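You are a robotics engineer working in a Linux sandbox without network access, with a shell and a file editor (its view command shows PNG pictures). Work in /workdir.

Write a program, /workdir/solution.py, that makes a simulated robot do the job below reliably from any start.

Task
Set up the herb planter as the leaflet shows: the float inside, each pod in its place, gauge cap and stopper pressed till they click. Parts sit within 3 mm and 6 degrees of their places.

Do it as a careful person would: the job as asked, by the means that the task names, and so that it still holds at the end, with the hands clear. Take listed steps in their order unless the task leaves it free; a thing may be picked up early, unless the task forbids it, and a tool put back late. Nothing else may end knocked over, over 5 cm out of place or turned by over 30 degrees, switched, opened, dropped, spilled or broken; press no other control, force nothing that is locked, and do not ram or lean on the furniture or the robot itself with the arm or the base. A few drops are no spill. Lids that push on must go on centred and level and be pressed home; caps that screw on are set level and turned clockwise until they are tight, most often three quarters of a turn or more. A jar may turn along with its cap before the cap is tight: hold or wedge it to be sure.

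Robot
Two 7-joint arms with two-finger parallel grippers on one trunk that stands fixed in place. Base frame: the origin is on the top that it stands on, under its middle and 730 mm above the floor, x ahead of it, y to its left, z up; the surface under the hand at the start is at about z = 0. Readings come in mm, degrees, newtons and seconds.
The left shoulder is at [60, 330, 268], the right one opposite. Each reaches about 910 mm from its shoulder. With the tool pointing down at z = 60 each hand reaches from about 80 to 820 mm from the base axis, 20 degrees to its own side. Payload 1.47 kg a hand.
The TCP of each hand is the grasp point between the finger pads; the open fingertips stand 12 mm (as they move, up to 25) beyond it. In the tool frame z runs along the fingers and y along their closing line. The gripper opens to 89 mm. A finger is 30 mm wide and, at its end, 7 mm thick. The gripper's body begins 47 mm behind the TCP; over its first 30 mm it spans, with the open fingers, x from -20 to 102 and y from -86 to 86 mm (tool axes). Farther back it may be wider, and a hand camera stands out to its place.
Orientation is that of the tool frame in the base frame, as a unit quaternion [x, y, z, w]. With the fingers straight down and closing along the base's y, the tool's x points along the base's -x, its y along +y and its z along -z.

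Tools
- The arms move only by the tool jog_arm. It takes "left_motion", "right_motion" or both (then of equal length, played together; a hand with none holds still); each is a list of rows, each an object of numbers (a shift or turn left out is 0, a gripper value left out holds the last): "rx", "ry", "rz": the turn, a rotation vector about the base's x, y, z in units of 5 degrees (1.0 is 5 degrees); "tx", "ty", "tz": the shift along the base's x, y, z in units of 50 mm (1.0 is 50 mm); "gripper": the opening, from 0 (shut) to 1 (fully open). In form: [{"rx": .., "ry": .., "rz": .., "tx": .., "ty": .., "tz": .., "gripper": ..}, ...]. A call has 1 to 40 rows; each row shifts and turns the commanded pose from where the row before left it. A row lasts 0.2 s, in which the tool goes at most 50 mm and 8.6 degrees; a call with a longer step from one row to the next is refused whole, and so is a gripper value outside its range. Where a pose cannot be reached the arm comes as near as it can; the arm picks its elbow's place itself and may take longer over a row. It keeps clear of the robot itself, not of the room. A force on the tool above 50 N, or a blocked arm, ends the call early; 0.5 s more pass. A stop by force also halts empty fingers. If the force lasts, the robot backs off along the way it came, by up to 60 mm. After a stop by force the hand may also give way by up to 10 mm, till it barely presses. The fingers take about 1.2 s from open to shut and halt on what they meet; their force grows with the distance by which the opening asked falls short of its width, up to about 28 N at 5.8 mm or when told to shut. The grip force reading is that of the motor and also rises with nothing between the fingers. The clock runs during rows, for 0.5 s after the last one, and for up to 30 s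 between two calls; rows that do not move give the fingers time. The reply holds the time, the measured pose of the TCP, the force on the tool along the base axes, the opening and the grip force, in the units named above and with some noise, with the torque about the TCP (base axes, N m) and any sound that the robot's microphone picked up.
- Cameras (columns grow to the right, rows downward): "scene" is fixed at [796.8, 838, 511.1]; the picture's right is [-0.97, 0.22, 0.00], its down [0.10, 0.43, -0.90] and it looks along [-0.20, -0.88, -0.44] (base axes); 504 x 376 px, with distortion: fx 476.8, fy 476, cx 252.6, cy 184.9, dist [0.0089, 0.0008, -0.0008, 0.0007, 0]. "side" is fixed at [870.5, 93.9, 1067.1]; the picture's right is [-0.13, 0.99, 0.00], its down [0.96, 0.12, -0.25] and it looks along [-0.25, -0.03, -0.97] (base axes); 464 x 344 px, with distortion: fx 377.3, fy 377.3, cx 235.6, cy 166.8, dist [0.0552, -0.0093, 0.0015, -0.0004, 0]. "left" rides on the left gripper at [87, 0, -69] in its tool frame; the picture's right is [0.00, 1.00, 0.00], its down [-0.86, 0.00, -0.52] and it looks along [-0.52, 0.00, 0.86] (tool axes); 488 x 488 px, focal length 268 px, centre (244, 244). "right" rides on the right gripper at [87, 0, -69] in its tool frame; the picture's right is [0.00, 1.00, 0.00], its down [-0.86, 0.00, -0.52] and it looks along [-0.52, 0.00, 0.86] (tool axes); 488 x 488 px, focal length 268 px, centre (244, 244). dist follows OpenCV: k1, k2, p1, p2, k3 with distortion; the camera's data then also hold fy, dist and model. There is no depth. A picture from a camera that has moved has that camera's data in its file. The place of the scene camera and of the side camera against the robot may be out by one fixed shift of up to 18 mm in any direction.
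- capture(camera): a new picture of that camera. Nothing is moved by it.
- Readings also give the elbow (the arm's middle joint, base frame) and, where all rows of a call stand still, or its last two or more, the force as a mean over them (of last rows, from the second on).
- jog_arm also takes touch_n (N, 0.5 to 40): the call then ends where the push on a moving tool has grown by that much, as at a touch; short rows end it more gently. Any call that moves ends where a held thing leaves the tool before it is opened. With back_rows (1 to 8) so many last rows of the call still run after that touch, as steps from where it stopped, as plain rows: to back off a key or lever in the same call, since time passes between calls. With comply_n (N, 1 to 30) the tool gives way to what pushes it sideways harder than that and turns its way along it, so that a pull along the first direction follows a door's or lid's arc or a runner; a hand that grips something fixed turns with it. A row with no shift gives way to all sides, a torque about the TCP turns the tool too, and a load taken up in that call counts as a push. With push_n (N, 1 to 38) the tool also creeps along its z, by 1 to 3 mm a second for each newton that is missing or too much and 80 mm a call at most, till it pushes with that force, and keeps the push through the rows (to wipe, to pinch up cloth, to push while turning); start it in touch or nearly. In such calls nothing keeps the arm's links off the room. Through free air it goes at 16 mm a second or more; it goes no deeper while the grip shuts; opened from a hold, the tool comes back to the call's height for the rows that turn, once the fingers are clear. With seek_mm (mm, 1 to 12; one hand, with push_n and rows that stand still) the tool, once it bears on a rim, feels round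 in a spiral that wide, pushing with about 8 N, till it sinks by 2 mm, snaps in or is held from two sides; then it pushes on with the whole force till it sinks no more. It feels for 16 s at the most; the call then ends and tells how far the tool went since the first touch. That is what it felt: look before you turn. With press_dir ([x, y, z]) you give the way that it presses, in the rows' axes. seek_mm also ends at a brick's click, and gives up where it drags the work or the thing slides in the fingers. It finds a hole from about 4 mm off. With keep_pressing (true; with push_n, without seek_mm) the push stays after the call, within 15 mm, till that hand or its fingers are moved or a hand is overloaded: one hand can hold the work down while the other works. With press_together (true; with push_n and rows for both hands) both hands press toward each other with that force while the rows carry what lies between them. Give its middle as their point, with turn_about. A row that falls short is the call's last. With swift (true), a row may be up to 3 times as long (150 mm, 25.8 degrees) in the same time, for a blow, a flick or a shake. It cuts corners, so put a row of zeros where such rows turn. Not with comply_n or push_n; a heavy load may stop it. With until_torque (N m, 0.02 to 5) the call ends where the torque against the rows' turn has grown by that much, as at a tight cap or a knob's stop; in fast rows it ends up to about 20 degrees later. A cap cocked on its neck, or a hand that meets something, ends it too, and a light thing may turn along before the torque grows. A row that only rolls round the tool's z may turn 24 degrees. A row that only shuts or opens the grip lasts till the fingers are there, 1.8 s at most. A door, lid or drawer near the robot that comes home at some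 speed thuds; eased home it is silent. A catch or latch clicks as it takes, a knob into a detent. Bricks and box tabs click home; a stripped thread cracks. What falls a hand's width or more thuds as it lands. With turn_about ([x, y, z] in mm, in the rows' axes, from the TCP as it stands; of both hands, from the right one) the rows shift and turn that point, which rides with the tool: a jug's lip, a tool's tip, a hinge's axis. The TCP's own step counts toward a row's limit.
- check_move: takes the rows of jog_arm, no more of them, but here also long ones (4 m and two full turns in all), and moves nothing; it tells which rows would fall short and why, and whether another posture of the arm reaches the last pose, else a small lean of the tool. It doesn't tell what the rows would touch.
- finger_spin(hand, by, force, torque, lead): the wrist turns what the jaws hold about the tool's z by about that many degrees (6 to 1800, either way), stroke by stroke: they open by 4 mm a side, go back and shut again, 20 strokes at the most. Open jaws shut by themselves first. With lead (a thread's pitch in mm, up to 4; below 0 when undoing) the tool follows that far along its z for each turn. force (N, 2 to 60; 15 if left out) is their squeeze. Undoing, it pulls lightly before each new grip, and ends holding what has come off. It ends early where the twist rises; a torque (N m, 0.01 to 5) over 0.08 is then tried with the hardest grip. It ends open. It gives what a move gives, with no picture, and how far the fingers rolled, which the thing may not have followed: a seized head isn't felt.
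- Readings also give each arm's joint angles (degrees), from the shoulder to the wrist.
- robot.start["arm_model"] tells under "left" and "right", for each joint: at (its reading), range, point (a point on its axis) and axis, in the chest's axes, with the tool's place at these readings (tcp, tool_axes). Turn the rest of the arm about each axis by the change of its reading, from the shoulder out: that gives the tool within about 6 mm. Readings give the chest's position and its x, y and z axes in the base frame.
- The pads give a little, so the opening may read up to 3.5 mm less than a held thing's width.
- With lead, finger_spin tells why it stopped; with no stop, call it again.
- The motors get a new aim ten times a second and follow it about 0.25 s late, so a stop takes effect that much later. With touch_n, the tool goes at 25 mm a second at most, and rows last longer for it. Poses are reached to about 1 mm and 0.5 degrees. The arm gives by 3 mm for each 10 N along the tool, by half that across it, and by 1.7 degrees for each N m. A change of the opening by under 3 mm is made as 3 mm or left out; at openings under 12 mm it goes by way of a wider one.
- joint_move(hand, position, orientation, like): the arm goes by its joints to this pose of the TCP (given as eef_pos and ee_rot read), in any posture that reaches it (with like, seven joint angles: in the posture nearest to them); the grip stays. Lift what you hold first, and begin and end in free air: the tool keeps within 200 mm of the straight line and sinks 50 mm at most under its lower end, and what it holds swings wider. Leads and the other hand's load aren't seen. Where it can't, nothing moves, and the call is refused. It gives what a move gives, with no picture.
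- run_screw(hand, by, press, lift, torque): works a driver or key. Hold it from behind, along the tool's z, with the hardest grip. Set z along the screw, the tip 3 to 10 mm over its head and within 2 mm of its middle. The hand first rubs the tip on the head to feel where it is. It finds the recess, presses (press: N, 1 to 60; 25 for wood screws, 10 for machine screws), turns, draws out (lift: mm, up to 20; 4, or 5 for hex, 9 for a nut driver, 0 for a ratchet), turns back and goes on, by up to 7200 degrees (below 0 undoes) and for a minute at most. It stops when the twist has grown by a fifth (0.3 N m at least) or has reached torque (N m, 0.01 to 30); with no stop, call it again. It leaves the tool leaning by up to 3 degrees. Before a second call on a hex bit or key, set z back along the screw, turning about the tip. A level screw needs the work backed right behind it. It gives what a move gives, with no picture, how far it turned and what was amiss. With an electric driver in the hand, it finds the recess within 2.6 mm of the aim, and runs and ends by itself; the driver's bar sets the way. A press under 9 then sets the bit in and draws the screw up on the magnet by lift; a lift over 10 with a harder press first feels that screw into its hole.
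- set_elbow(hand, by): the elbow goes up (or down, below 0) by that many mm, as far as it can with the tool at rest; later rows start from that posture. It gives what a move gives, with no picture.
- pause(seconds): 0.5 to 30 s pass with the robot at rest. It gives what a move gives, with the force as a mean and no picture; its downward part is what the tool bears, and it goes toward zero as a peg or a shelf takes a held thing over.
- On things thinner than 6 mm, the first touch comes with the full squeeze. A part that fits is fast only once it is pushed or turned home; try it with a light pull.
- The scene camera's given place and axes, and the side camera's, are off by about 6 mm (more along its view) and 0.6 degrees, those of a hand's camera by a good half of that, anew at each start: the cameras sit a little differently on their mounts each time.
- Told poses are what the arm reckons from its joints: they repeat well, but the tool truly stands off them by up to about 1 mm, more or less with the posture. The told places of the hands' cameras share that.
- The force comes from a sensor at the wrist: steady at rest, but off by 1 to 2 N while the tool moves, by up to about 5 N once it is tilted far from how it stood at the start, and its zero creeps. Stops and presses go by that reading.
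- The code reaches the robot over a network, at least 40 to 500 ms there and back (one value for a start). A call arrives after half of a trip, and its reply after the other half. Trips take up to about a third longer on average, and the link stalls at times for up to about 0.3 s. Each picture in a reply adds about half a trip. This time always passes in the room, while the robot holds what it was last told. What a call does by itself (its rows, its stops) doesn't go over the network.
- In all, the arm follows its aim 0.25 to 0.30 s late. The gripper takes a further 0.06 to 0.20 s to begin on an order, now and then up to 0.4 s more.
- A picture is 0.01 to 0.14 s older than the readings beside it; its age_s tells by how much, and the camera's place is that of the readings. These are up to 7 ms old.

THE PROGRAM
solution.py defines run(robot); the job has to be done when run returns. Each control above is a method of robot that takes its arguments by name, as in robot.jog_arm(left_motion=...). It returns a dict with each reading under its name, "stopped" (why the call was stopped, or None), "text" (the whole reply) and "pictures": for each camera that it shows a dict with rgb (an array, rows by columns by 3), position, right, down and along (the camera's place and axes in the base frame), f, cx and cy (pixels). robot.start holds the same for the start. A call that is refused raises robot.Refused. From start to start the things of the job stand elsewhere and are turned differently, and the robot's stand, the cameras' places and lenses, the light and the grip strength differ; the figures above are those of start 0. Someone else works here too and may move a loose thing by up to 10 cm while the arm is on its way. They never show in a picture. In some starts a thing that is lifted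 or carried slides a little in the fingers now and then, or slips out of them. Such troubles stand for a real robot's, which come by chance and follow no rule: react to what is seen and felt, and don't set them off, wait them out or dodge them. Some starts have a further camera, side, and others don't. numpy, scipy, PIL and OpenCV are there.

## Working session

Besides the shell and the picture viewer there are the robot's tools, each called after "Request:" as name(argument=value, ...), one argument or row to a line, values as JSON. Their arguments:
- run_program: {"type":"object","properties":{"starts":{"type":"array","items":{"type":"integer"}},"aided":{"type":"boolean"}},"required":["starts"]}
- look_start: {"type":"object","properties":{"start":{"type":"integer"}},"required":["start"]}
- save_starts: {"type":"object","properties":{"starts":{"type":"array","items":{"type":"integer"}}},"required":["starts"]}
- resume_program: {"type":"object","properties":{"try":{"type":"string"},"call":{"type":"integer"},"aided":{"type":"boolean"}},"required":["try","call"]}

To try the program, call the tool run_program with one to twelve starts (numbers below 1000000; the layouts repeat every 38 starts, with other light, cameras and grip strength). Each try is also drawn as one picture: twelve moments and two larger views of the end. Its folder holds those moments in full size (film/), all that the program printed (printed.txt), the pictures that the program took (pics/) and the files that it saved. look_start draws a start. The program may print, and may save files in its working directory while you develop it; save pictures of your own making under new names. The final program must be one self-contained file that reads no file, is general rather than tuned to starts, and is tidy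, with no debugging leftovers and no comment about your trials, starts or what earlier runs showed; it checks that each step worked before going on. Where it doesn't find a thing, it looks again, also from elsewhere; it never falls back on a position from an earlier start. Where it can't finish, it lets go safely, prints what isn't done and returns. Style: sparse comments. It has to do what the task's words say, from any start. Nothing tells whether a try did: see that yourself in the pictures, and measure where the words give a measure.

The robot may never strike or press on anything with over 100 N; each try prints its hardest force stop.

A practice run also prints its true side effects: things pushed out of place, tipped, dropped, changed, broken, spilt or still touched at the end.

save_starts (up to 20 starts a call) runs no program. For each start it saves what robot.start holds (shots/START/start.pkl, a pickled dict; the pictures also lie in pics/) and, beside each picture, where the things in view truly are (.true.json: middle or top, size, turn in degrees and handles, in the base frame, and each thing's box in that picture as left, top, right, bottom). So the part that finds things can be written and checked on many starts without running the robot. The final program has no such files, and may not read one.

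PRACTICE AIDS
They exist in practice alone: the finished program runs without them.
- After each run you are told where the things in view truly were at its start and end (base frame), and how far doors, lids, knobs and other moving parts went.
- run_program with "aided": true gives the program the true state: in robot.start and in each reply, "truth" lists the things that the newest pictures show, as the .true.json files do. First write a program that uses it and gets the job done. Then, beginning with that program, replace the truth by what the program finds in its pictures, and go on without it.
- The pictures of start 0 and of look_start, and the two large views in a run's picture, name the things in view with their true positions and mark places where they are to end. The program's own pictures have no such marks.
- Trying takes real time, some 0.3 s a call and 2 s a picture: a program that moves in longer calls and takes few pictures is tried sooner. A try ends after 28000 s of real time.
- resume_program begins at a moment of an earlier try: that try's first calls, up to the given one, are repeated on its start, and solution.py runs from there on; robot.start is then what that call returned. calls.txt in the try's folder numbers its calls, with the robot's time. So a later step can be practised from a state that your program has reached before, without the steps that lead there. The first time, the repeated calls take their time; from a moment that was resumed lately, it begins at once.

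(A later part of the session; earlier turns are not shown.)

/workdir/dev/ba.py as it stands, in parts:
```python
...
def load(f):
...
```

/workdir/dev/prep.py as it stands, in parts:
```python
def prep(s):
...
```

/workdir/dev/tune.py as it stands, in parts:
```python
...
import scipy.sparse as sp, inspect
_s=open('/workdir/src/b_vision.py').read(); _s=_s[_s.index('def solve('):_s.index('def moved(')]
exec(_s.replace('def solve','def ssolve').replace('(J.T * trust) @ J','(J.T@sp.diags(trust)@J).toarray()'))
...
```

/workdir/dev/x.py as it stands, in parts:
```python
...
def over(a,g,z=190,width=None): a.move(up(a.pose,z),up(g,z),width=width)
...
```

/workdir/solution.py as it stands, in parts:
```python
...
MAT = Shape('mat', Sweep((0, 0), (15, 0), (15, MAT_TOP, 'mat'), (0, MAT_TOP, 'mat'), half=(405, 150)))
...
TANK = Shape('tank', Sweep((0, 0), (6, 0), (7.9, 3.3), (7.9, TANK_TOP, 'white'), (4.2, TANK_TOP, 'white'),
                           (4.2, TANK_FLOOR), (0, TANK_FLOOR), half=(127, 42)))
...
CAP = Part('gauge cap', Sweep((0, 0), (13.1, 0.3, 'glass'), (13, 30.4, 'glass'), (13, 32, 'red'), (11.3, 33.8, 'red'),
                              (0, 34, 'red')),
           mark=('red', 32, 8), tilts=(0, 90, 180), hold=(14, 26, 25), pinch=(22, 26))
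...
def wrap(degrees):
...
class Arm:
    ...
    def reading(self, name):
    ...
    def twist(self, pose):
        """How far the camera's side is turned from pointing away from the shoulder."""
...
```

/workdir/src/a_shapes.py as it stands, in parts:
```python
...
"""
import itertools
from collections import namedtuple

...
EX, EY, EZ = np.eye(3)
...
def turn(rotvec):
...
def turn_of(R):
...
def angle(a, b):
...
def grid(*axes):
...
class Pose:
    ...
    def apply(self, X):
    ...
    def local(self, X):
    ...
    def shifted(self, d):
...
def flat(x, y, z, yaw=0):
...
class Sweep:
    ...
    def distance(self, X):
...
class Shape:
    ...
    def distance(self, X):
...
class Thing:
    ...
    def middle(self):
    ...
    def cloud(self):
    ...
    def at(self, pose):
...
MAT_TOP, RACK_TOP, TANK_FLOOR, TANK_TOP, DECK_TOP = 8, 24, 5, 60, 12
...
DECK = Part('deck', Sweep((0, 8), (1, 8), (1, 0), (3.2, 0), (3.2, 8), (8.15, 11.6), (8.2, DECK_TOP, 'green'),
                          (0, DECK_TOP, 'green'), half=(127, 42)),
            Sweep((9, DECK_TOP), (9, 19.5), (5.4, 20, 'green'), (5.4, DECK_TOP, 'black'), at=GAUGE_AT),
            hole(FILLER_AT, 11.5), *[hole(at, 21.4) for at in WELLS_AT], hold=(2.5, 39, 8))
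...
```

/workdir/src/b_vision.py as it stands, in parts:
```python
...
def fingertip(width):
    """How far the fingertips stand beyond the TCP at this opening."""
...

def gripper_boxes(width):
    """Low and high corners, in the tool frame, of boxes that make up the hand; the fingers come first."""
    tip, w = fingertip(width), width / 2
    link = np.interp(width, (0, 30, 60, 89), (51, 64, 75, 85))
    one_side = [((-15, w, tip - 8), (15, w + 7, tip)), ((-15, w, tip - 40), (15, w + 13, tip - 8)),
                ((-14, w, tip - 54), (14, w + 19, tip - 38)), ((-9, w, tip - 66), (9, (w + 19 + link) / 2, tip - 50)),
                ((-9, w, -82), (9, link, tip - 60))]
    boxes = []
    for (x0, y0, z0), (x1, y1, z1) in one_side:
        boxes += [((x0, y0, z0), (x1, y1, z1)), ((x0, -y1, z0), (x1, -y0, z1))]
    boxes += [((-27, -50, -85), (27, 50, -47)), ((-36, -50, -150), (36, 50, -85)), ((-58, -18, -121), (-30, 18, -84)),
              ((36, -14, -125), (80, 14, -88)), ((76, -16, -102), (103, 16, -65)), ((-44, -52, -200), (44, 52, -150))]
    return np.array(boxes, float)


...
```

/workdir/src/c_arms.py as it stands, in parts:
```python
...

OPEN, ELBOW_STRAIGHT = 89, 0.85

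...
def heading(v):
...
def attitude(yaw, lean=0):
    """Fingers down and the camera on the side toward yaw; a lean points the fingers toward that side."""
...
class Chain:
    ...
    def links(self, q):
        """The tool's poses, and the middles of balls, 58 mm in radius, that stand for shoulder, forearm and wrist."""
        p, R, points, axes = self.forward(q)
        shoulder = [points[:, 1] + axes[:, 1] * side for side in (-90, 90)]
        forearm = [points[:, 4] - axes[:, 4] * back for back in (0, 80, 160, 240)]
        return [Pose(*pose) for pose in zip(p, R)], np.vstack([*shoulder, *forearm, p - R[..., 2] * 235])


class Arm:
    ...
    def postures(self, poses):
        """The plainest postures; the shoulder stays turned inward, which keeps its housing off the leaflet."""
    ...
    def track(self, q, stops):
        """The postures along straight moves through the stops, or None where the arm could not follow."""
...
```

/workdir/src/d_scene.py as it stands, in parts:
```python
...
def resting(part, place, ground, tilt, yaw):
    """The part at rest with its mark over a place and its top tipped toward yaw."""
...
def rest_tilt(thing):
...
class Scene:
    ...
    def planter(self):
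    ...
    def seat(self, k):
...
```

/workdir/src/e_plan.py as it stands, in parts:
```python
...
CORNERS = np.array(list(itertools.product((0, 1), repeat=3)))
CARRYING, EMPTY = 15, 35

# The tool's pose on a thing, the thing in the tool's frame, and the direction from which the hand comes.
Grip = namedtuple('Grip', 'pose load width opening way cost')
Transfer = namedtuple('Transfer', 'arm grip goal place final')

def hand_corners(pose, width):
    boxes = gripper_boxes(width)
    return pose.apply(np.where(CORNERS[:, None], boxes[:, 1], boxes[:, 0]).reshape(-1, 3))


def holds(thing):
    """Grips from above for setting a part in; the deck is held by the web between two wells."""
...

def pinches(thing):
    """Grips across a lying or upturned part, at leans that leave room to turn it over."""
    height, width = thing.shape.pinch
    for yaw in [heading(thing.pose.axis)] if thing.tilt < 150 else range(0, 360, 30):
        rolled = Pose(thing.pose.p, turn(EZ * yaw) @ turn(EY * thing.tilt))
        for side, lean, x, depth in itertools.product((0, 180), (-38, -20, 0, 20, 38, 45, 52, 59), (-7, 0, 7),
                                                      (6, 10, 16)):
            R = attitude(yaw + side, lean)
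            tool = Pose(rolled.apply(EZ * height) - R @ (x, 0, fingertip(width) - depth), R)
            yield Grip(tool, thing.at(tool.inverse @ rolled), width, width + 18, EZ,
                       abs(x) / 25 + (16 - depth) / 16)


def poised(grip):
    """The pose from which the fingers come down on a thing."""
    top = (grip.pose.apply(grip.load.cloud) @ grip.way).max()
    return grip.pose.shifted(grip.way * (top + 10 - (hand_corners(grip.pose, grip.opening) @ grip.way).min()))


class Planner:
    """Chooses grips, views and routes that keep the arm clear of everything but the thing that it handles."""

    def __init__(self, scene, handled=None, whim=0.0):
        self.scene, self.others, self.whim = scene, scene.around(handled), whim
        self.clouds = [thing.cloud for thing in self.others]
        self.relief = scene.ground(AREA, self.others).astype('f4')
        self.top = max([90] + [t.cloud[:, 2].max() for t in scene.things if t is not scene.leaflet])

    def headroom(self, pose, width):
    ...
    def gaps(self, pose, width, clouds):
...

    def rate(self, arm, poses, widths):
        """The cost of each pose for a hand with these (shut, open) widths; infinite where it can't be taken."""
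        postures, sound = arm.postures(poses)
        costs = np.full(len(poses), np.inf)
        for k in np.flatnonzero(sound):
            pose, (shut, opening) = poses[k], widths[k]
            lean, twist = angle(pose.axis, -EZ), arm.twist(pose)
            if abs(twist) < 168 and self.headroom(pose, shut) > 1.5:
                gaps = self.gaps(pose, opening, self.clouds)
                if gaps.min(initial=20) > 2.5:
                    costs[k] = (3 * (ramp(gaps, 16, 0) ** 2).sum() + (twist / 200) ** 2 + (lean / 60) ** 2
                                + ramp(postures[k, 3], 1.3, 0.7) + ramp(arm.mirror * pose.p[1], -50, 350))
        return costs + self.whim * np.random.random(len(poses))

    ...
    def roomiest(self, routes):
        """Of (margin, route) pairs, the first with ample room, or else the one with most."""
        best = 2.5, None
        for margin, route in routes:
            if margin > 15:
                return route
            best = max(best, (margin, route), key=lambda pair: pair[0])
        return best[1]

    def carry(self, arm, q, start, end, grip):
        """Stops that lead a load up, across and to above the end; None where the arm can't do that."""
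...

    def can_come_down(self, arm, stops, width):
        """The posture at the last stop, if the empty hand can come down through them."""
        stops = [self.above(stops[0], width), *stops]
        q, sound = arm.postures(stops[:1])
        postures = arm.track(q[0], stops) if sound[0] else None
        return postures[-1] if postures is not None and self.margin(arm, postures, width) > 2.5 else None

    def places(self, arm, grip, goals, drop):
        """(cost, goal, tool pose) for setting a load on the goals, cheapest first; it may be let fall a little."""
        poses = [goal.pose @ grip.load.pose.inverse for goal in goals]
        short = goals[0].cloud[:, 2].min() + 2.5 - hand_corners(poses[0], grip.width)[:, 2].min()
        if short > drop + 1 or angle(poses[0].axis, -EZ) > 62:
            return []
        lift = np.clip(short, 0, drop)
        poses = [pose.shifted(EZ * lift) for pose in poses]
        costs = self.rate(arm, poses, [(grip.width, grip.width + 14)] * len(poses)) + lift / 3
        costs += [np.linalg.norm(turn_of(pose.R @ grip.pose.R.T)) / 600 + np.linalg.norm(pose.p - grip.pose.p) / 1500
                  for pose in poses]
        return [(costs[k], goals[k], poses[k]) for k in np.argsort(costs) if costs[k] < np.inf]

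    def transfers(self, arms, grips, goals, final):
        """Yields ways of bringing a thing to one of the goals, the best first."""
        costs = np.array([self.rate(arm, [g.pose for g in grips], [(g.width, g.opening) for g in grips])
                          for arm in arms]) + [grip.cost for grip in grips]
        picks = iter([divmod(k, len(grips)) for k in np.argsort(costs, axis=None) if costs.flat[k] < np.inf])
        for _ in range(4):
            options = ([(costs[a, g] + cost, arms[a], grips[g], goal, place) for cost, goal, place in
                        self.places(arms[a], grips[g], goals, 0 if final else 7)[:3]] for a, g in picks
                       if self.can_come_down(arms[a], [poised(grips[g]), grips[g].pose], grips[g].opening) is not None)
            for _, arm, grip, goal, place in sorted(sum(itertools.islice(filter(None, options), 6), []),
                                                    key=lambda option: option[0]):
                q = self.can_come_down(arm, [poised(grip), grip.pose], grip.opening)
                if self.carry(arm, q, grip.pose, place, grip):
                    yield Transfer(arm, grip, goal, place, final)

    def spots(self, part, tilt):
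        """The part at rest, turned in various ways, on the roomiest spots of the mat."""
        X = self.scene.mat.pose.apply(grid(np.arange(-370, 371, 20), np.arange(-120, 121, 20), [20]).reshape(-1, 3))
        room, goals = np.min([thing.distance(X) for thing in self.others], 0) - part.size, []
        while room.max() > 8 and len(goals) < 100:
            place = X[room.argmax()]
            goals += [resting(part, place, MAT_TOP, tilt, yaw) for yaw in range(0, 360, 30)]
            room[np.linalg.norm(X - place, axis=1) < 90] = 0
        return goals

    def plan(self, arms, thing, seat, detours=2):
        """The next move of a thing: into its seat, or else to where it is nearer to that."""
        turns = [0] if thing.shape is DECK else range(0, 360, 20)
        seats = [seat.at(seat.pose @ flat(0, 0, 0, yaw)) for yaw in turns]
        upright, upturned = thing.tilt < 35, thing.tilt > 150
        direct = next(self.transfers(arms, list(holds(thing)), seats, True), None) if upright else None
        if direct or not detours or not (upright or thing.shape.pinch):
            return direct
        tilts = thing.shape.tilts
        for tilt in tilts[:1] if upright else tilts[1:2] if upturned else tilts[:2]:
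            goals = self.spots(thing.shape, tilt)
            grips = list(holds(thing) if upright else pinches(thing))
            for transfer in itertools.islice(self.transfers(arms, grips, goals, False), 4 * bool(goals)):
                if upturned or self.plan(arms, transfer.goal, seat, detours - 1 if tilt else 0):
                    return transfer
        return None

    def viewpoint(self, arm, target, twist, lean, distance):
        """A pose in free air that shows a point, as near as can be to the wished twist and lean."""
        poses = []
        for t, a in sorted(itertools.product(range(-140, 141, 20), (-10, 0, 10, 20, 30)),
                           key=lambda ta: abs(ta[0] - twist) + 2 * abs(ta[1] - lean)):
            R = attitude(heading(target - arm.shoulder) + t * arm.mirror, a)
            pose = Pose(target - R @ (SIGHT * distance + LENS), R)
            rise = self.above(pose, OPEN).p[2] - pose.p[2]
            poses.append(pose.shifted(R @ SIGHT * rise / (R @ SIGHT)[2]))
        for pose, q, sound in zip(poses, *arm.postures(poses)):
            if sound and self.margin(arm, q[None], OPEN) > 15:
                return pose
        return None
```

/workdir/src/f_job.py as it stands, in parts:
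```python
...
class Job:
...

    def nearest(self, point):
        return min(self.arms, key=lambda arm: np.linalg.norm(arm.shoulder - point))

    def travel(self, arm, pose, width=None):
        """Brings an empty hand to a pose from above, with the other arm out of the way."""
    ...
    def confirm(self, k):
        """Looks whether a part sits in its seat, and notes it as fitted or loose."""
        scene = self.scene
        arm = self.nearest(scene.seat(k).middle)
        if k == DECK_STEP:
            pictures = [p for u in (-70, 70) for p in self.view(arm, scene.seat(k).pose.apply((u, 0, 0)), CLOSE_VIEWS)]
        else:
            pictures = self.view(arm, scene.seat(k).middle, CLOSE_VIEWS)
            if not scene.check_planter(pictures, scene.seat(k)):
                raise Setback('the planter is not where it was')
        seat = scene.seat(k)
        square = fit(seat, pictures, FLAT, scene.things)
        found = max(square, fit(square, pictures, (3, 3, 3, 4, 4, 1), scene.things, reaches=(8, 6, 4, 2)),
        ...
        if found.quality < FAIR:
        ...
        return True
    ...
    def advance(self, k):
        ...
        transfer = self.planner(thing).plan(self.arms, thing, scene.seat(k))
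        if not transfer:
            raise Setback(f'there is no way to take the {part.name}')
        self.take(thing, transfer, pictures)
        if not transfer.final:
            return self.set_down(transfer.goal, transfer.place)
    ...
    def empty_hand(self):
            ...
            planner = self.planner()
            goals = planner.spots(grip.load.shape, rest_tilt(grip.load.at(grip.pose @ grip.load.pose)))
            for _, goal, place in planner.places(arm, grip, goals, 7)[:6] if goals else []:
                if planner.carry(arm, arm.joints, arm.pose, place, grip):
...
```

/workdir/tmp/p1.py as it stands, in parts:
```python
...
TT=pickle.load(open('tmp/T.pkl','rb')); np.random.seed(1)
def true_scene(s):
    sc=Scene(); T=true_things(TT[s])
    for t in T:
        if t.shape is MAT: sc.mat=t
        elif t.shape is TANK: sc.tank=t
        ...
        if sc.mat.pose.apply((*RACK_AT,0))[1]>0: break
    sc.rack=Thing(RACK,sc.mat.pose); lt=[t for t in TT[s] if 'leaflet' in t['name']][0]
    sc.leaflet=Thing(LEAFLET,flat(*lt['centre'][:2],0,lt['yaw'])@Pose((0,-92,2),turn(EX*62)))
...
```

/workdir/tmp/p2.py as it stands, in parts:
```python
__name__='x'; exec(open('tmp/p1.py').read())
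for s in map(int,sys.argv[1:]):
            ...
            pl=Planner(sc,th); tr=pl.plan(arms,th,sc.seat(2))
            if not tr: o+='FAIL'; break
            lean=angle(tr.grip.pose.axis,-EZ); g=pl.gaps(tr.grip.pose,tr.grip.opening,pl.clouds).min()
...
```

```bash
cd /workdir && kill -- -$(cat /tmp/bash_jobs.1000/2bb52415ad78/pid) 2>/dev/null; python - <<'E'
f='src/c_arms.py'; s=open(f).read()
s=s.replace("OPEN, ELBOW_STRAIGHT = 89, 0.85","OPEN, ELBOW_STRAIGHT = 89, 0.72")
open(f,'w').write(s)
f='src/e_plan.py'; s=open(f).read()
old=s[s.index("def pinches("):s.index("def poised(")]
s=s.replace(old,'''def pinches(thing):
    """Grips across a lying or upturned part, at leans that leave room to turn it over."""
    height, width = thing.shape.pinch
    sides = [(heading(thing.pose.axis), roll) for roll in (0, -8, 8)]
    for yaw, roll in sides if thing.tilt < 150 else [(yaw, 0) for yaw in range(0, 360, 30)]:
        frame = turn(EZ * yaw) @ turn(EX * roll)
        rolled = Pose(thing.pose.p, turn(thing.pose.axis * roll) @ turn(EZ * yaw) @ turn(EY * thing.tilt))
        for side, lean, x, depth in itertools.product((0, 180), (0, 15) if roll else (-20, 0, 20, 38, 45, 52, 59),
                                                      (-7, 0, 7), (6, 10, 16)):
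            R = frame @ attitude(side, lean)
            tool = Pose(rolled.apply(EZ * height) - R @ (x, 0, fingertip(width) - depth), R)
            for margin in (18, 10):
                yield Grip(tool, thing.at(tool.inverse @ rolled), width, width + margin, frame[:, 2],
                           abs(x) / 25 + (16 - depth) / 16 + abs(roll) / 16 + (18 - margin) / 8)


''')
old=s[s.index("    def spots("):s.index("    def viewpoint(")]
s=s.replace(old,'''    def spots(self, arms, part, tilt):
        """The part at rest on the roomiest spots of the mat; if lying, with its foot away from the nearer arm."""
        X = self.scene.mat.pose.apply(grid(np.arange(-370, 371, 20), np.arange(-110, 111, 20), [20]).reshape(-1, 3))
        room, goals = np.min([thing.distance(X) for thing in self.others], 0) - part.size, []
        while room.max() > 8 and len(goals) < (30 if tilt else 84):
            place = X[room.argmax()]
            inward = heading(nearest(arms, place).shoulder - place)
            goals += [resting(part, place, MAT_TOP, tilt, inward + yaw)
                      for yaw in (range(-60, 61, 30) if tilt else range(0, 360, 30))]
            room[np.linalg.norm(X - place, axis=1) < 90] = 0
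        return goals

    def plan(self, arms, thing, seat, detours=2):
        """The next move of a thing: into its seat, or else to where it is nearer to that."""
        turns = [0] if thing.shape is DECK else range(0, 360, 20)
        seats = [seat.at(seat.pose @ flat(0, 0, 0, yaw)) for yaw in turns]
        tilts, upright, upturned = thing.shape.tilts, thing.tilt < 35, thing.tilt > 150
        direct = next(self.transfers(arms, list(holds(thing)), seats, True), None) if upright else None
        if direct or not detours or not (upright or thing.shape.pinch):
            return direct
        for tilt in tilts[:1] if upright else tilts[1:2] if upturned else tilts[:detours]:
            goals = self.spots(arms, thing.shape, tilt)
            transfers = self.transfers(arms, list(holds(thing) if upright else pinches(thing)), goals, False)
            for transfer in itertools.islice(transfers, 8):
                if upturned or self.plan(arms, transfer.goal, seat, 1 if tilt else 0):
                    return transfer
                goals.remove(transfer.goal)
        return None

''')
s=s.replace('''                if self.carry(arm, q, grip.pose, place, grip):''','''                if goal in goals and self.carry(arm, q, grip.pose, place, grip):''')
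s=s.replace('''        poses = [goal.pose @ grip.load.pose.inverse for goal in goals]
''','''        if not goals:
            return []
        poses = [goal.pose @ grip.load.pose.inverse for goal in goals]
''')
s=s.replace('''def hand_corners(''','''def nearest(arms, point):
    return min(arms, key=lambda arm: np.linalg.norm(arm.shoulder - point))


def hand_corners(''')
old=s[s.index("    def transfers("):s.index("    def spots(")]
s=s.replace(old,'''    def transfers(self, arms, grips, goals, final):
        """Yields ways of bringing a thing to one of the goals, roughly the best first."""
        grips = [grip for grip in grips if goals and self.headroom(grip.pose, grip.width) > 1.5
                 and shortfall(grip, goals[0]) < (1 if final else 7)]
        if not grips:
            return
        costs = np.array([self.rate(arm, [g.pose for g in grips], [(g.width, g.opening) for g in grips])
                          for arm in arms]) + [grip.cost for grip in grips]
        picks = [divmod(k, len(grips)) for k in np.argsort(costs, axis=None) if costs.flat[k] < np.inf]
        for batch in range(0, min(len(picks), 48), 8):
            options = [(costs[a, g] + cost, arms[a], grips[g], goal, place) for a, g in picks[batch:batch + 8]
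                       for cost, goal, place in self.places(arms[a], grips[g], goals)[:3]]
            for _, arm, grip, goal, place in sorted(options, key=lambda option: option[0]):
                q = self.come_down(arm, [poised(grip), grip.pose], grip.opening) if goal in goals else None
                if q is not None and self.carry(arm, q, grip.pose, place, grip):
                    yield Transfer(arm, grip, goal, place, final)

''')
old=s[s.index("    def places("):s.index("    def transfers(")]
s=s.replace(old,'''    def places(self, arm, grip, goals):
        """(cost, goal, tool pose) for setting a load on the goals, cheapest first."""
        if not goals:
            return []
        lift = max(0, shortfall(grip, goals[0]))
        poses = [(goal.pose @ grip.load.pose.inverse).shifted(EZ * lift) for goal in goals]
        costs = self.rate(arm, poses, [(grip.width, grip.width + 14)] * len(poses)) + lift / 3
        costs += [np.linalg.norm(turn_of(pose.R @ grip.pose.R.T)) / 600 + np.linalg.norm(pose.p - grip.pose.p) / 1500
                  for pose in poses]
        return [(costs[k], goals[k], poses[k]) for k in np.argsort(costs) if costs[k] < np.inf]

''')
s=s.replace("can_come_down","come_down")
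s=s.replace('''class Planner:''','''def shortfall(grip, goal):
    """How far above a goal the load must be let go, so that the hand stays higher than the load's foot."""
    pose = goal.pose @ grip.load.pose.inverse
    if angle(pose.axis, -EZ) > 62:
        return np.inf
    return goal.cloud[:, 2].min() + 2 - hand_corners(pose, grip.width)[:, 2].min()


class Planner:''')
open(f,'w').write(s)
f='src/f_job.py'; s=open(f).read()
s=s.replace('''    def nearest(self, point):
        return min(self.arms, key=lambda arm: np.linalg.norm(arm.shoulder - point))

''','').replace("self.nearest(","nearest(self.arms, ")
s=s.replace("planner.spots(grip.load.shape,","planner.spots(self.arms, grip.load.shape,").replace("planner.places(arm, grip, goals, 7)[:6] if goals else []","planner.places(arm, grip, goals)[:6]")
open(f,'w').write(s)
f='src/b_vision.py'; s=open(f).read()
s=s.replace("def gripper_boxes(width):","@functools.lru_cache(maxsize=256)\ndef gripper_boxes(width):")
open(f,'w').write(s)
f='src/a_shapes.py'; s=open(f).read()
s=s.replace("import itertools\n","import functools\nimport itertools\n")
open(f,'w').write(s)
f='src/e_plan.py'; s=open(f).read()
s=s.replace("        boxes = gripper_boxes(width)\n        boxes[:2, 1, 2] -= 2","        boxes = gripper_boxes(width).copy()\n        boxes[:2, 1, 2] -= 2")
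open(f,'w').write(s)
f='tmp/p1.py'; s=open(f).read()
s=s.replace("lt=[t for t in TT[s] if 'leaflet' in t['name']][0]","lt=([t for t in TT[s] if 'leaflet' in t['name']]+[dict(centre=(220,0),yaw=90)])[0]")
open(f,'w').write(s)
E
export OMP_NUM_THREADS=1; timeout 500 python tmp/p2.py 0 20 26 33 > tmp/o1.txt 2>&1 & timeout 500 python tmp/p2.py 22 28 31 36 > tmp/o2.txt 2>&1; wait; cat tmp/o1.txt tmp/o2.txt
```

```text
0 FAIL FAIL FAIL FAIL FAIL FAIL FAIL FAIL 14s
20 FAIL FAIL FAIL FAIL FAIL FAIL FAIL FAIL 60s
26 r8(g7)>r45>r r>r45>r r>r45>r r20>r45>r r8(g7)>r45>r r>r45>r r>r45>r r20(g7)>r45>r 23s
33 l20>r52>r l20>r52>r l20>r52>r FAIL l20>r52>r l20>r52>r l20>r52>r l17>r52>r 18s
22 FAIL l>r45>r l>r45(g7)>r l>r45(g7)>r l>r45>r l>r45>r l>r45>r l>r45>r 20s
28 FAIL FAIL l45(g3)>l FAIL FAIL r52>r FAIL FAIL 12s
31 l8>r45>r l>r45>r l52>l l20>r45>r l>r45>r l>r45>r l>r45>r l>r45>r 17s
36 FAIL FAIL FAIL FAIL r52(g5)>r r52>r r52>r FAIL 23s
```

```bash
cd /workdir && pgrep -af "tmp/p"
cat > tmp/p3.py <<'E'
__name__='x'; exec(open('tmp/p1.py').read())
for s,yaw in ((0,0),(0,90),(20,0),(20,90),(28,0),(28,180),(36,0),(36,90)):
    rd=pickle.load(open(f'shots/{s}/start.pkl','rb')); arms=[Arm(None,rd,h) for h in ('left','right')]; sc=true_scene(s)
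    for k in (0,1): sc.loose.remove([t for t in sc.loose if t.shape is sc.steps[k].part][0]); sc.fitted[k]=sc.seat(k)
    th=[t for t in sc.loose if t.shape is CAP][0]; c=th.middle
    R=turn(EZ*yaw)@turn(EY*90); th.pose=Pose(c-R@th.shape.middle,R); pl=Planner(sc,th)
    goals=pl.spots(arms,CAP,90); G=list(pinches(th)); G1=[g for g in G if pl.headroom(g.pose,g.width)>1.5]; G2=[g for g in G1 if shortfall(g,goals[0])<7]
    print(s,yaw,c,'spots',[g.middle[:2].round() for g in goals[::5]],len(G),len(G1),len(G2))
    for a in arms:
        snd=a.postures([g.pose for g in G2])[1]; cs=pl.rate(a,[g.pose for g in G2],[(g.width,g.opening) for g in G2]); ok=[g for g,x in zip(G2,cs) if x<np.inf]
        cd=[g for g in ok[:20] if pl.come_down(a,[poised(g),g.pose],g.opening) is not None]
        print('   ',a.side,'sound',snd.sum(),'rated',len(ok),'come down',len(cd),'places',[len(pl.places(a,g,goals)) for g in cd[:6]],'carry',[sum(bool(pl.carry(a,pl.come_down(a,[poised(g),g.pose],g.opening),g.pose,p[2],g)) for p in pl.places(a,g,goals)[:3]) for g in cd[:6]])
E
OMP_NUM_THREADS=1 timeout 400 python tmp/p3.py
```

```text
0 0 [733.   141.    20.65] spots [array([ 703., -328.]), array([ 705., -186.]), array([707., -84.]), array([ 603., -328.]), array([696.,  10.]), array([618., 150.])] 396 114 112
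    left sound 58 rated 38 come down 8 places [3, 3, 2, 2, 4, 4] carry [0, 0, 0, 0, 0, 0]
    right sound 8 rated 0 come down 0 places [] carry []
0 90 [733.   141.    20.65] spots [array([ 703., -328.]), array([ 705., -186.]), array([707., -84.]), array([ 603., -328.]), array([696.,  10.]), array([618., 150.])] 396 88 88
    left sound 56 rated 0 come down 0 places [] carry []
    right sound 0 rated 0 come down 0 places [] carry []
20 0 [710.   251.    20.65] spots [array([ 703., -308.]), array([ 706., -145.]), array([ 701., -409.]), array([602., 292.]), array([627., -84.]), array([ 645., -226.])] 396 88 88
    left sound 46 rated 34 come down 14 places [8, 8, 7, 7, 8, 8] carry [0, 0, 0, 0, 0, 0]
    right sound 0 rated 0 come down 0 places [] carry []
20 90 [710.   251.    20.65] spots [array([ 703., -308.]), array([ 706., -145.]), array([ 701., -409.]), array([602., 292.]), array([627., -84.]), array([ 645., -226.])] 396 88 88
    left sound 86 rated 70 come down 20 places [4, 4, 4, 4, 8, 8] carry [0, 0, 0, 0, 1, 1]
    right sound 0 rated 0 come down 0 places [] carry []
28 0 [724.   203.    20.65] spots [array([ 704., -247.]), array([707., -84.]), array([683., 352.]), array([ 605., -246.]), array([699., 151.]), array([635., -10.])] 396 88 88
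    left sound 50 rated 36 come down 14 places [12, 12, 12, 12, 12, 12] carry [3, 3, 3, 3, 3, 3]
    right sound 0 rated 0 come down 0 places [] carry []
28 180 [724.   203.    20.65] spots [array([ 704., -247.]), array([707., -84.]), array([683., 352.]), array([ 605., -246.]), array([699., 151.]), array([635., -10.])] 396 88 88
    left sound 50 rated 34 come down 14 places [15, 15, 15, 15, 15, 15] carry [3, 3, 3, 3, 3, 3]
    right sound 0 rated 0 come down 0 places [] carry []
36 0 [711.   123.    20.65] spots [array([ 703., -308.]), array([ 701., -409.]), array([ 645., -226.]), array([ 603., -328.]), array([603., 332.]), array([638., 110.])] 396 88 88
    left sound 64 rated 48 come down 18 places [8, 8, 8, 8, 8, 8] carry [2, 2, 2, 2, 2, 2]
    right sound 8 rated 2 come down 2 places [3, 3] carry [1, 1]
36 90 [711.   123.    20.65] spots [array([ 703., -308.]), array([ 701., -409.]), array([ 645., -226.]), array([ 603., -328.]), array([603., 332.]), array([638., 110.])] 396 88 88
    left sound 70 rated 62 come down 16 places [6, 6, 6, 6, 8, 8] carry [2, 2, 2, 2, 2, 2]
    right sound 4 rated 4 come down 4 places [3, 3, 3, 3] carry [2, 2, 2, 2]
```

```bash
cd /workdir && python - <<'E'
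f='src/e_plan.py'; s=open(f).read()
old=s[s.index("    def spots("):s.index("    def plan(")]
s=s.replace(old,'''    def spots(self, arms, part, tilt):
        """The part at rest on roomy spots in easy reach; if lying, with its foot away from the arm."""
        square = np.ones((21, 21), 'u1')
        level = cv2.dilate(self.relief, square) == cv2.erode(self.relief, square)
        inland = cv2.erode(self.scene.table.astype('u1'), square, iterations=2) > 0
        X = (AREA + EZ * self.relief[..., None])[::5, ::5][(level & inland & (self.relief < MAT_TOP + 1))[::5, ::5]]
        room, goals = np.min([thing.distance(X + EZ * 12) for thing in self.others], 0) - part.size, []
        for arm, _ in itertools.product(arms, range(4)):
            reach = np.linalg.norm((X - arm.shoulder)[:, :2], axis=1)
            worth = np.where(room > 8, np.minimum(room, 60) - abs(reach - 530) / 6 + 3 * X[:, 2], -np.inf)
            if worth.max() > -np.inf:
                place = X[worth.argmax()]
                goals += [resting(part, place, place[2], tilt, heading(arm.shoulder - place) + yaw)
                          for yaw in (range(-60, 61, 30) if tilt else range(0, 360, 30))]
                room[np.linalg.norm(X - place, axis=1) < 90] = 0
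        return goals

''')
open(f,'w').write(s)
f='tmp/p1.py'; s=open(f).read()
s=s.replace("    for t in T:\n        if t.shape in (MAT,TANK): continue","    m=sc.mat.pose.local(AREA); pg=sc.leaflet.pose.local(AREA); sc.table=(abs(m[...,0])<460)&(m[...,1]>-190)&((abs(pg[...,0])>212)|(pg[...,1]<-3))\n    for t in T:\n        if t.shape in (MAT,TANK): continue")
open(f,'w').write(s)
E
export OMP_NUM_THREADS=1; timeout 500 python tmp/p2.py 0 20 26 33 > tmp/o1.txt 2>&1 & timeout 500 python tmp/p2.py 22 28 31 36 > tmp/o2.txt 2>&1; wait; cat tmp/o1.txt tmp/o2.txt
```

```text
0 l8>l45(g3)>r FAIL FAIL l(g5)>l45(g3)>r l>l45(g3)>r FAIL FAIL l8>l45(g3)>r 13s
20 FAIL FAIL FAIL FAIL FAIL FAIL FAIL FAIL 67s
26 r8(g7)>r45>r r>r45>r r>r45(g5)>r r20>r45(g5)>r r8(g7)>r45>r r>r45>r r>r45>r r20(g7)>r45>r 21s
33 FAIL FAIL FAIL FAIL FAIL FAIL FAIL FAIL 27s
22 l>r45>r l>r45>r l>r52(g6)>r l>r52(g6)>r l>r45>r l>r45>r l>r45>r l>r45>r 24s
28 FAIL FAIL FAIL FAIL FAIL r45>r FAIL FAIL 21s
31 FAIL FAIL l45>l FAIL FAIL FAIL FAIL FAIL 33s
36 FAIL FAIL FAIL FAIL r52(g5)>r r52>r r52>r FAIL 18s
```

```bash
cd /workdir && cat > tmp/p3.py <<'E'
__name__='x'; exec(open('tmp/p1.py').read())
for s,yaw in ((20,0),(31,0)):
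    rd=pickle.load(open(f'shots/{s}/start.pkl','rb')); arms=[Arm(None,rd,h) for h in ('left','right')]; sc=true_scene(s)
    for k in (0,1): sc.loose.remove([t for t in sc.loose if t.shape is sc.steps[k].part][0]); sc.fitted[k]=sc.seat(k)
    th=[t for t in sc.loose if t.shape is CAP][0]; c=th.middle
    R=turn(EZ*yaw)@turn(EY*90); th.pose=Pose(c-R@th.shape.middle,R); pl=Planner(sc,th)
    LG=pl.spots(arms,CAP,90); goals=pl.spots(arms,CAP,0); print(s,c,[g.middle.round() for g in LG[::5]])
    for tr in itertools.islice(pl.transfers(arms,list(pinches(th)),LG,False),4):
        t=tr.goal; G=list(pinches(t)); G1=[g for g in G if pl.headroom(g.pose,g.width)>1.5]; G2=[g for g in G1 if shortfall(g,goals[0])<7]
        print(t.middle.round(),heading(-t.pose.axis).round(),len(G1),len(G2)); LG.remove(t)
        for a in arms:
            snd=a.postures([g.pose for g in G2])[1]; cs=pl.rate(a,[g.pose for g in G2],[(g.width,g.opening) for g in G2]); ok=[g for g,x in zip(G2,cs) if x<np.inf]
            cd=[g for g in ok[:20] if pl.come_down(a,[poised(g),g.pose],g.opening) is not None]
            print('   ',a.side,'sound',snd.sum(),'rated',len(ok),'come down',len(cd),'places',[len(pl.places(a,g,goals)) for g in cd[:6]],'carry',[sum(bool(pl.carry(a,pl.come_down(a,[poised(g),g.pose],g.opening),g.pose,p[2],g)) for p in pl.places(a,g,goals)[:3]) for g in cd[:6]])
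a=arms[0]
for lean in (45,-45):
  for d in (300,400,500,600,700):
    print(lean,d,''.join('#' if a.postures([Pose(a.shoulder*[1,1,0]+turn(EZ*-10)@(d,0,40),attitude(-10+tw,lean))])[1][0] else '.' for tw in range(-160,161,20)), np.degrees(a.postures([Pose(a.shoulder*[1,1,0]+turn(EZ*-10)@(d,0,40),attitude(-10,lean))])[0][0]).round())
E
OMP_NUM_THREADS=1 timeout 400 python tmp/p3.py
```

```text
20 [710.   251.    20.65] [array([602., 287.,  21.]), array([639., -90.,  21.]), array([612., 105.,  21.]), array([ 652., -180.,   21.]), array([ 647., -343.,   21.]), array([ 709., -267.,   21.]), array([ 706., -419.,   21.]), array([235., 229.,  13.])]
[602. 287.  21.] -63.0 88 6
    left sound 6 rated 6 come down 0 places [] carry []
    right sound 0 rated 0 come down 0 places [] carry []
[608. 292.  21.] -33.0 88 6
    left sound 6 rated 6 come down 0 places [] carry []
    right sound 0 rated 0 come down 0 places [] carry []
[625. 122.  21.] 9.0 76 0Traceback (most recent call last):
  File "/workdir/tmp/p3.py", line 12, in <module>
    snd=a.postures([g.pose for g in G2])[1]; cs=pl.rate(a,[g.pose for g in G2],[(g.width,g.opening) for g in G2]); ok=[g for g,x in zip(G2,cs) if x<np.inf]
        ~~~~~~~~~~^^^^^^^^^^^^^^^^^^^^^^
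  File "/workdir/src/c_arms.py", line 97, in postures
    q, sound = self.chain.inverse(poses, np.array(seeds), 30, ease=(0.3, 1, 1, 1, 1, 1, 1))
               ~~~~~~~~~~~~~~~~~~^^^^^^^^^^^^^^^^^^^^^^^^^^^^^^^^^^^^^^^^^^^^^^^^^^^^^^^^^^
  File "/workdir/src/c_arms.py", line 49, in inverse
    p0, R0, points, axes = self.forward(q)
                           ~~~~~~~~~~~~^^^
  File "/workdir/src/c_arms.py", line 35, in forward
    d = (q - self.zero)[..., None, None]
         ~~^~~~~~~~~~~
ValueError: operands could not be broadcast together with shapes (0,) (7,) 
```

```bash
cd /workdir && cat > tmp/p3.py <<'E'
__name__='x'; exec(open('tmp/p1.py').read())
rd=pickle.load(open(f'shots/20/start.pkl','rb')); arms=[Arm(None,rd,h) for h in ('left','right')]; sc=true_scene(20); a=arms[0]; pl=Planner(sc)
print('postures; then vertical descent 130 (# both, + posture only)')
for lean in (45,-45):
  for d in (300,400,500,600,700):
    o=''
    for tw in range(-160,161,20):
        p=Pose(a.shoulder*[1,1,0]+turn(EZ*-10)@(d,0,40),attitude(-10+tw,lean)); up=p.shifted(EZ*130); q,s=a.postures([up]); tr=a.track(q[0],[up,p]) if s[0] else None
        o+='#' if tr is not None else '+' if a.postures([p])[1][0] else '.'
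    p=Pose(a.shoulder*[1,1,0]+turn(EZ*-10)@(d,0,40),attitude(-10,lean)); q=a.postures([p])[0]
    print(lean,d,o,np.degrees(q[0]).round(),a.chain.links(q)[1][2:,2].round())
p=Pose((602,287,40),attitude(-33,45)); up=p.shifted(EZ*130); q,s=a.postures([up]); tr=a.track(q[0],[up,p]); print(np.degrees(q),s,None if tr is None else np.degrees(tr).round())
if tr is not None: b=a.chain.links(tr)[1]; print([(t.shape.name,round(t.distance(b).min()-58)) for t in pl.others],b[:,2].min())
E
OMP_NUM_THREADS=1 timeout 400 python tmp/p3.py
```

```text
postures; then vertical descent 130 (# both, + posture only)
45 300 ..####++.++#####. [  4.  33.   6. 182.   1. -79.  -3.] [161.  95.  29. -37. 206.]
45 400 .###############. [ 14.  25.  -5. 168.  -2. -58.   2.] [161.  83.   5. -73. 206.]
45 500 .################ [ 14.  28.  -4. 150.  -2. -43.   3.] [161.  81.   1. -79. 206.]
45 600 ..+###########+.. [  9.  36.   1. 130.   1. -31.  -1.] [161.  83.   6. -72. 206.]
45 700 ....#########.... [  9.  46.   3. 107.   6. -18.  -6.] [161.  90.  18. -53. 206.]
-45 300 ++#############++ [ 14.  25.  -5. 123.   2.  78.  -1.] [268. 201. 134.  67. 206.]
-45 400 ################# [14. 40. -5. 96.  2. 89. -2.] [268. 211. 153.  96. 206.]
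-45 500 ################# [ 14.  62.  -7.  57.   5. 107.  -3.] [268. 231. 193. 155. 206.]
-45 600 #####+.....+##### [ 14.  85. -16.  13.  13. 127.  -6.] [268. 257. 246. 235. 206.]
-45 700 ####.........#### [ 14.  83. -12.  11.  10. 122.  -5.] [299. 293. 287. 280. 245.]
[[  11.42    4.92   -8.94  131.88   84.2    21.72 -105.82]] [ True] [[  11.    5.   -9.  132.   84.   22. -106.]
 [  11.   11.   -8.  131.   96.   22. -118.]
 [  10.   17.   -8.  129.  107.   24. -129.]
 [  10.   24.   -8.  127.  115.   27. -138.]]
[('rack', 22), ('leaflet', 86), ('tank', 160), ('float', 210), ('deck', 423), ('net pot', 625), ('basil pod', 147), ('dome', 53), ('net pot', 536), ('mint pod', 180), ('dome', 214), ('net pot', 446), ('thyme pod', 63), ('dome', 25), ('gauge cap', 80), ('stopper', 277)] 46.00405527586412
```

```bash
cd /workdir && python - <<'E'
f='src/c_arms.py'; s=open(f).read()
s=s.replace("forearm = [points[:, 4] - axes[:, 4] * back for back in (0, 80, 160, 240)]","forearm = list(np.linspace(points[:, 3], points[:, 4], 5))")
open(f,'w').write(s)
f='src/e_plan.py'; s=open(f).read()
s=s.replace("(-7, 0, 7), (6, 10, 16)):","(-8, -4, 0, 4, 8), (5, 7.5, 10, 16)):")
s=s.replace('''    def viewpoint(''','''    def clearing(self, arms, thing):
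        """A loose neighbour that hems a thing in, with a move that takes it aside."""
        near = [t for t in self.scene.loose if t is not thing and t.distance(thing.middle) < 90]
        for other in sorted(near, key=lambda t: t.distance(thing.middle)):
            planner, upright = Planner(self.scene, other, self.whim), other.tilt < 35
            goals = [goal for goal in planner.spots(arms, other.shape, rest_tilt(other))
                     if np.linalg.norm(goal.middle - thing.middle) > 130]
            for transfer in planner.transfers(arms, list(holds(other) if upright else pinches(other)), goals, False):
                return other, transfer
        return None, None

    def viewpoint(''')
open(f,'w').write(s)
f='src/f_job.py'; s=open(f).read()
s=s.replace('''        if not transfer:
            raise''','''        if not transfer:
            thing, transfer = self.planner().clearing(self.arms, thing)
        if not transfer:
            raise''')
open(f,'w').write(s)
f='tmp/p2.py'; s=open(f).read()
s=s.replace("if not tr: o+='FAIL'; break","if not tr: ot,tr=Planner(sc).clearing(arms,th); o+='CLEAR-'+ot.shape.name[:4] if tr else 'FAIL'; break")
open(f,'w').write(s)
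E
export OMP_NUM_THREADS=1; timeout 560 python tmp/p2.py 0 20 26 33 23 24 30 32 > tmp/o1.txt 2>&1 & timeout 560 python tmp/p2.py 22 28 31 36 34 35 3 7 > tmp/o2.txt 2>&1; wait; cat tmp/o1.txt tmp/o2.txt
```

```text
0 l8>l45(g3)>r CLEAR-basi CLEAR-basi l(g6)>l45(g3)>r l>l45(g6)>r CLEAR-basi CLEAR-basi l8>l45>r 17s
20 l>l59>l l>l59>l l>l52>l25 l>l52>l25 l>l52>l25 l>l45>l25 l>l45>l25 l>l59>l 27s
26 r8(g8)>r45>r r>r52>r r>r45(g5)>r l20>l52>l8 r8(g7)>r52>r r>r45>r r>r45>r r20(g7)>r45>r 27s
33 l20>l52>l l>l52>l l>l52>l l>l52>l l20>l45(g6)>l l45(g3)>l l>l45>l l>l52>l 23s
23 l>l45>l l>l45>l l52>l l>l45(g4)>l l45(g3)>l l>l45>l l>l45>l l>l45>l 22s
24 l>l45>l l>l45>l l52>l l>l45>l l>l45>l l>l45>l l>l45>l l>l45>l 25s
30 l>l45>l l>l45>l l52>l l45>l l>l45>l l45>l l52>l l>l45(g8)>l 17s
32 l>l45(g6)>r l>l45(g6)>r l>l45(g6)>r l>l45(g6)>r l>l45(g6)>r l45>r r52>r l>l45(g6)>r 25s
22 l20>l59(g5)>l l>l45>l l45(g3)>l l>l45(g6)>l l>l45>l l>l45>l r45(g3)>r l>l45>l 24s
28 l>l45(g4)>l17 l>l45(g4)>l17 l45(g4)>l17 l45(g5)>l17 l>l45(g3)>l17 l45>l17 l>l45(g3)>l17 l>l45(g4)>l17 17s
31 l20>l59>l l>l45(g3)>l l52>l l>l59>l l20>l45>l l>l45>l l>l45>l l>l45>l 24s
36 l>l52>l l>l52>l l>l45>l l>l45>l l52(g5)>l l52>l r52>r l>l45>l 19s
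34 CLEAR-net  CLEAR-net  l59>l l>l45(g6)>l l>l45(g6)>l r>r52>r r52>r r>r52>r 29s
35 l>l45(g3)>l17 l>l45(g3)>l17 l52>l17 l45>l17 l>l45>l17 r>r45>r r>r45>r l>l45(g3)>l17 20s
3 l>l52>l l>l45(g3)>l l>l45(g3)>l l45>l l52>l l52>l l45>l l>l45(g3)>l 20s
7 l>l45>l l>l45>l l>l45>l l45(g5)>l l45(g3)>l l>l45>l l45>l l>l45>l 20s
```

```bash
cd /workdir && python - <<'E'
f='src/e_plan.py'; s=open(f).read()
s=s.replace("def rate(self, arm, poses, widths):","def rate(self, arm, poses, widths, least=TIGHT):")
s=s.replace("if gaps.min(initial=20) > 2.5:","if gaps.min(initial=20) > least:")
s=s.replace("CARRYING, EMPTY = 15, 35","CARRYING, EMPTY = 15, 35\nTIGHT, ROOMY = 2.5, 7")
s=s.replace("best = 2.5, None","best = TIGHT, None").replace("self.margin(arm, postures, width) > 2.5","self.margin(arm, postures, width) > TIGHT")
s=s.replace("def places(self, arm, grip, goals):","def places(self, arm, grip, goals, least=TIGHT):")
s=s.replace("[(grip.width, grip.width + 14)] * len(poses))","[(grip.width, grip.width + 14)] * len(poses), least)")
s=s.replace("def transfers(self, arms, grips, goals, final):","def transfers(self, arms, grips, goals, final, least=TIGHT):")
s=s.replace("[(g.width, g.opening) for g in grips])\n","[(g.width, g.opening) for g in grips], least)\n")
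s=s.replace("self.places(arms[a], grips[g], goals)[:3]","self.places(arms[a], grips[g], goals, least)[:3]")
s=s.replace("worth = np.where(room > 8, np.minimum","worth = np.where((room > 8) & (reach < 650), np.minimum")
old=s[s.index("        for tilt in tilts[:1] if upright"):s.index("    def clearing(")]
s=s.replace(old,'''        grips = list(holds(thing) if upright else pinches(thing))
        next_tilts = tilts[:1] if upright else tilts[1:2] if upturned else tilts[:detours]
        for least, tilt in itertools.product(gaps, next_tilts):
            goals = self.spots(arms, thing.shape, tilt)
            for transfer in itertools.islice(self.transfers(arms, grips, goals, False, least), 6):
                if upturned or self.plan(arms, transfer.goal, seat, 1 if tilt else 0, [least]):
                    return transfer
                goals.remove(transfer.goal)
        return None

''')
s=s.replace("def plan(self, arms, thing, seat, detours=2):","def plan(self, arms, thing, seat, detours=2, gaps=(ROOMY, TIGHT)):")
open(f,'w').write(s)
E
cat > dev/wrap.py <<'E'


# ================= development wrapper (never part of the final program)
import pickle, time, functools as _ft
np.set_printoptions(precision=1, suppress=True, linewidth=200)
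_S = dict(n=0, tag='', job=None, truth=[], t0=time.time()); _LOG = []; _F = open('trace.txt', 'w')
_N = {'float': 'float', 'deck': 'deck', 'net pot': 'net pot', 'basil pod': 'purple', 'mint pod': 'yellow', 'thyme pod': 'orange', 'dome': 'dome', 'gauge cap': 'gauge', 'stopper': 'stopper', 'tank': 'tank'}
def _say(*a):
    print('%4d' % _S['n'], *a, file=_F, flush=True)
def _terr(t):
    c = [np.array(x['centre']) for x in _S['truth'] if _N.get(t.shape.name, '?') in x['name']]
    if not c: return ''
    d = min((t.middle - x for x in c), key=np.linalg.norm); return 'err%s' % d
def _th(t): return '%s@%s t%.0f q%.2f %s' % (t.shape.name, t.middle, t.tilt, t.quality, _terr(t))
def _snap(sc): return [(t.shape.name, t.pose.p.copy(), t.pose.R.copy(), t.quality, 'loose' if t in sc.loose else 'fixed') for t in sc.things + [sc.mat] if t]
_call = Arm.call
def _c(self, control, **kw):
    _S['n'] += 1; r = _call(self, control, **kw)
    if r.get('truth') and control == 'capture':
        names = {x['name'] for x in r['truth']}; _S['truth'] = r['truth'] + [x for x in _S['truth'] if x['name'] not in names]
    if control == 'capture':
        j = _S['job']; h = j.holding
        _LOG.append(dict(n=_S['n'], hand=self.side, tool=(self.pose.p, self.pose.R), width=self.width, tag=_S['tag'], truth=r.get('truth'), mount=(self.camera.mount.p, self.camera.mount.R), cast=self.camera.cast, scene=_snap(j.scene), load=h and (h[1].load.shape.name, h[1].load.pose.p, h[1].load.pose.R)))
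    elif r.get('stopped') or r.get('heard') or 'push_n' in kw:
        _say('   ', control, {k: v for k, v in kw.items() if k in ('touch_n', 'push_n', 'seek_mm')}, self.pose.p, 'F', self.reading('wrist_force'), 'w%.1f' % self.width, str(r.get('stopped'))[:110], r.get('heard') or '')
    return r
Arm.call = _c
def _wrap(cls, name, before=None, after=None, tag=False):
    f = getattr(cls, name)
    @_ft.wraps(f)
    def g(self, *a, **k):
        old = _S['tag']
        if tag: _S['tag'] = name
        if before: before(self, *a, **k)
        try: r = f(self, *a, **k)
        except Setback as e:
            if name in ('advance', 'recover', 'get_bearings'): _say('SETBACK', e)
            raise
        finally: _S['tag'] = old
        if after: after(self, r, *a, **k)
        return r
    setattr(cls, name, g)
def _dump(j, *a):
    pickle.dump(_LOG, open('meta.pkl', 'wb'))
def _adv(j, k):
    _dump(j); _say('== step', k, j.scene.steps[k].part.name, 't=%.0f real %.0f cpu %.0f' % (j.arms[0].readings['t'], time.time() - _S['t0'], time.process_time()))
_wrap(Job, 'advance', _adv, tag=True)
_wrap(Job, 'get_bearings', None, lambda j, r: _say('bearings', [(a.camera.mount.p, turn_of(a.camera.mount.R)) for a in j.arms], *['\n       ' + _th(t) for t in j.scene.things]), tag=True)
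_wrap(Job, 'recover', lambda j: _say('recover'), lambda j, r: _say('stock', *['\n       ' + _th(t) for t in j.scene.loose]), tag=True)
def _take(j, t, tr, P):
    pl = j.planner(t); g = tr.grip
    _say('take', _th(t), tr.arm.side, 'lean %.0f->%.0f twist %.0f->%.0f gap %.0f' % (angle(g.pose.axis, -EZ), angle(tr.place.axis, -EZ), tr.arm.twist(g.pose), tr.arm.twist(tr.place), pl.gaps(g.pose, g.opening, pl.clouds).min()), '' if tr.final else 'to %s t%.0f' % (tr.goal.middle, tr.goal.tilt))
_wrap(Job, 'take', _take, lambda j, r, t, tr, P: _say('    held w%.1f' % tr.arm.width, j.holding[1].load.pose.p - tr.grip.load.pose.p, 'q', np.degrees(tr.arm.joints).round()), tag=True)
def _cl0(j): _S['l0'] = j.holding[1].load
def _cl1(j, r):
    a, g = j.holding; _say('    load q%.2f' % g.load.quality, 'd', g.load.pose.p - _S['l0'].pose.p, 'turn', turn_of(g.load.pose.R @ _S['l0'].pose.R.T), _terr(g.load.at(a.pose @ g.load.pose)))
_wrap(Job, 'check_load', _cl0, _cl1)
def _mp(sc, f): _say('    planter q%.2f' % f.quality, 'd', f.pose.p - sc.planter.pose.p, '%.2f' % turn_of(f.pose.R @ sc.planter.pose.R.T)[2], _terr(f)[:-1].rsplit(' ', 1)[0])
_wrap(Scene, 'move_planter', _mp)
def _lg(j):
    a, g = j.holding; k = _S.get('k'); t = g.load.at(a.pose @ g.load.pose)
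    _say('    let go', t.pose.p - (j.scene.seat(k).pose.p if k is not None else 0), 'tilt %.1f' % t.tilt)
_wrap(Job, 'let_go', _lg)
_wrap(Job, 'set_in', lambda j, k, p: _S.update(k=k), lambda j, r, k, p: _S.update(k=None), tag=True)
_wrap(Job, 'set_down', lambda j, g, p: _S.update(k=None), tag=True)
_fit = fit
def fit(*a, **k):
    r = _fit(*a, **k)
    if _S['tag'] == 'confirm' and r.shape is not _S['job'].scene.planter.shape:
        s = _S['job'].scene.seat(_S['ck']); _say('    confirm q%.2f' % r.quality, r.middle - s.middle, 'tilt %.1f' % r.tilt, _terr(s))
    return r
_wrap(Job, 'confirm', lambda j, k: _S.update(ck=k), lambda j, r, k: r or _say('NOT SEATED'), tag=True)
_wrap(Job, 'press', None, lambda j, r, k: _say('    pressed', r), tag=True)
_wrap(Job, 'survey', tag=True)
def _rf0(sc, P): _S['before'] = list(sc.loose)
def _rf1(sc, r, P):
    for t in _S['before']:
        if t not in sc.loose: _say('    GONE', _th(t))
    for t in sc.loose:
        if t not in _S['before']: _say('    NEW', _th(t))
_wrap(Scene, 'refresh', _rf0, _rf1)
_wrap(Job, '__init__', lambda j, r: _S.update(job=j))
_run = run
def run(robot):
    np.random.seed(1)
    try: _run(robot)
    finally:
        _dump(None); j = _S['job']; _say('end t=%.0f real %.0f cpu %.0f' % (j.arms[0].readings['t'], time.time() - _S['t0'], time.process_time()))
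E
cat > build.sh <<'E'
#!/bin/sh
# ./build.sh [dev]
cd /workdir; cat src/[a-z]_*.py > solution.py; [ "$1" = dev ] && cat dev/wrap.py >> solution.py; python -m py_compile solution.py && wc -l solution.py; rm -rf __pycache__
E
chmod +x build.sh; ./build.sh dev; OMP_NUM_THREADS=1 timeout 500 python tmp/p1.py 5 18
```

```text
1641 solution.py
5 l8 r l>l52>l l8 r r r l l>l38>l l l l l 13s
18 l r r>r59>r l r r l l l r6 l l l15 10s
```

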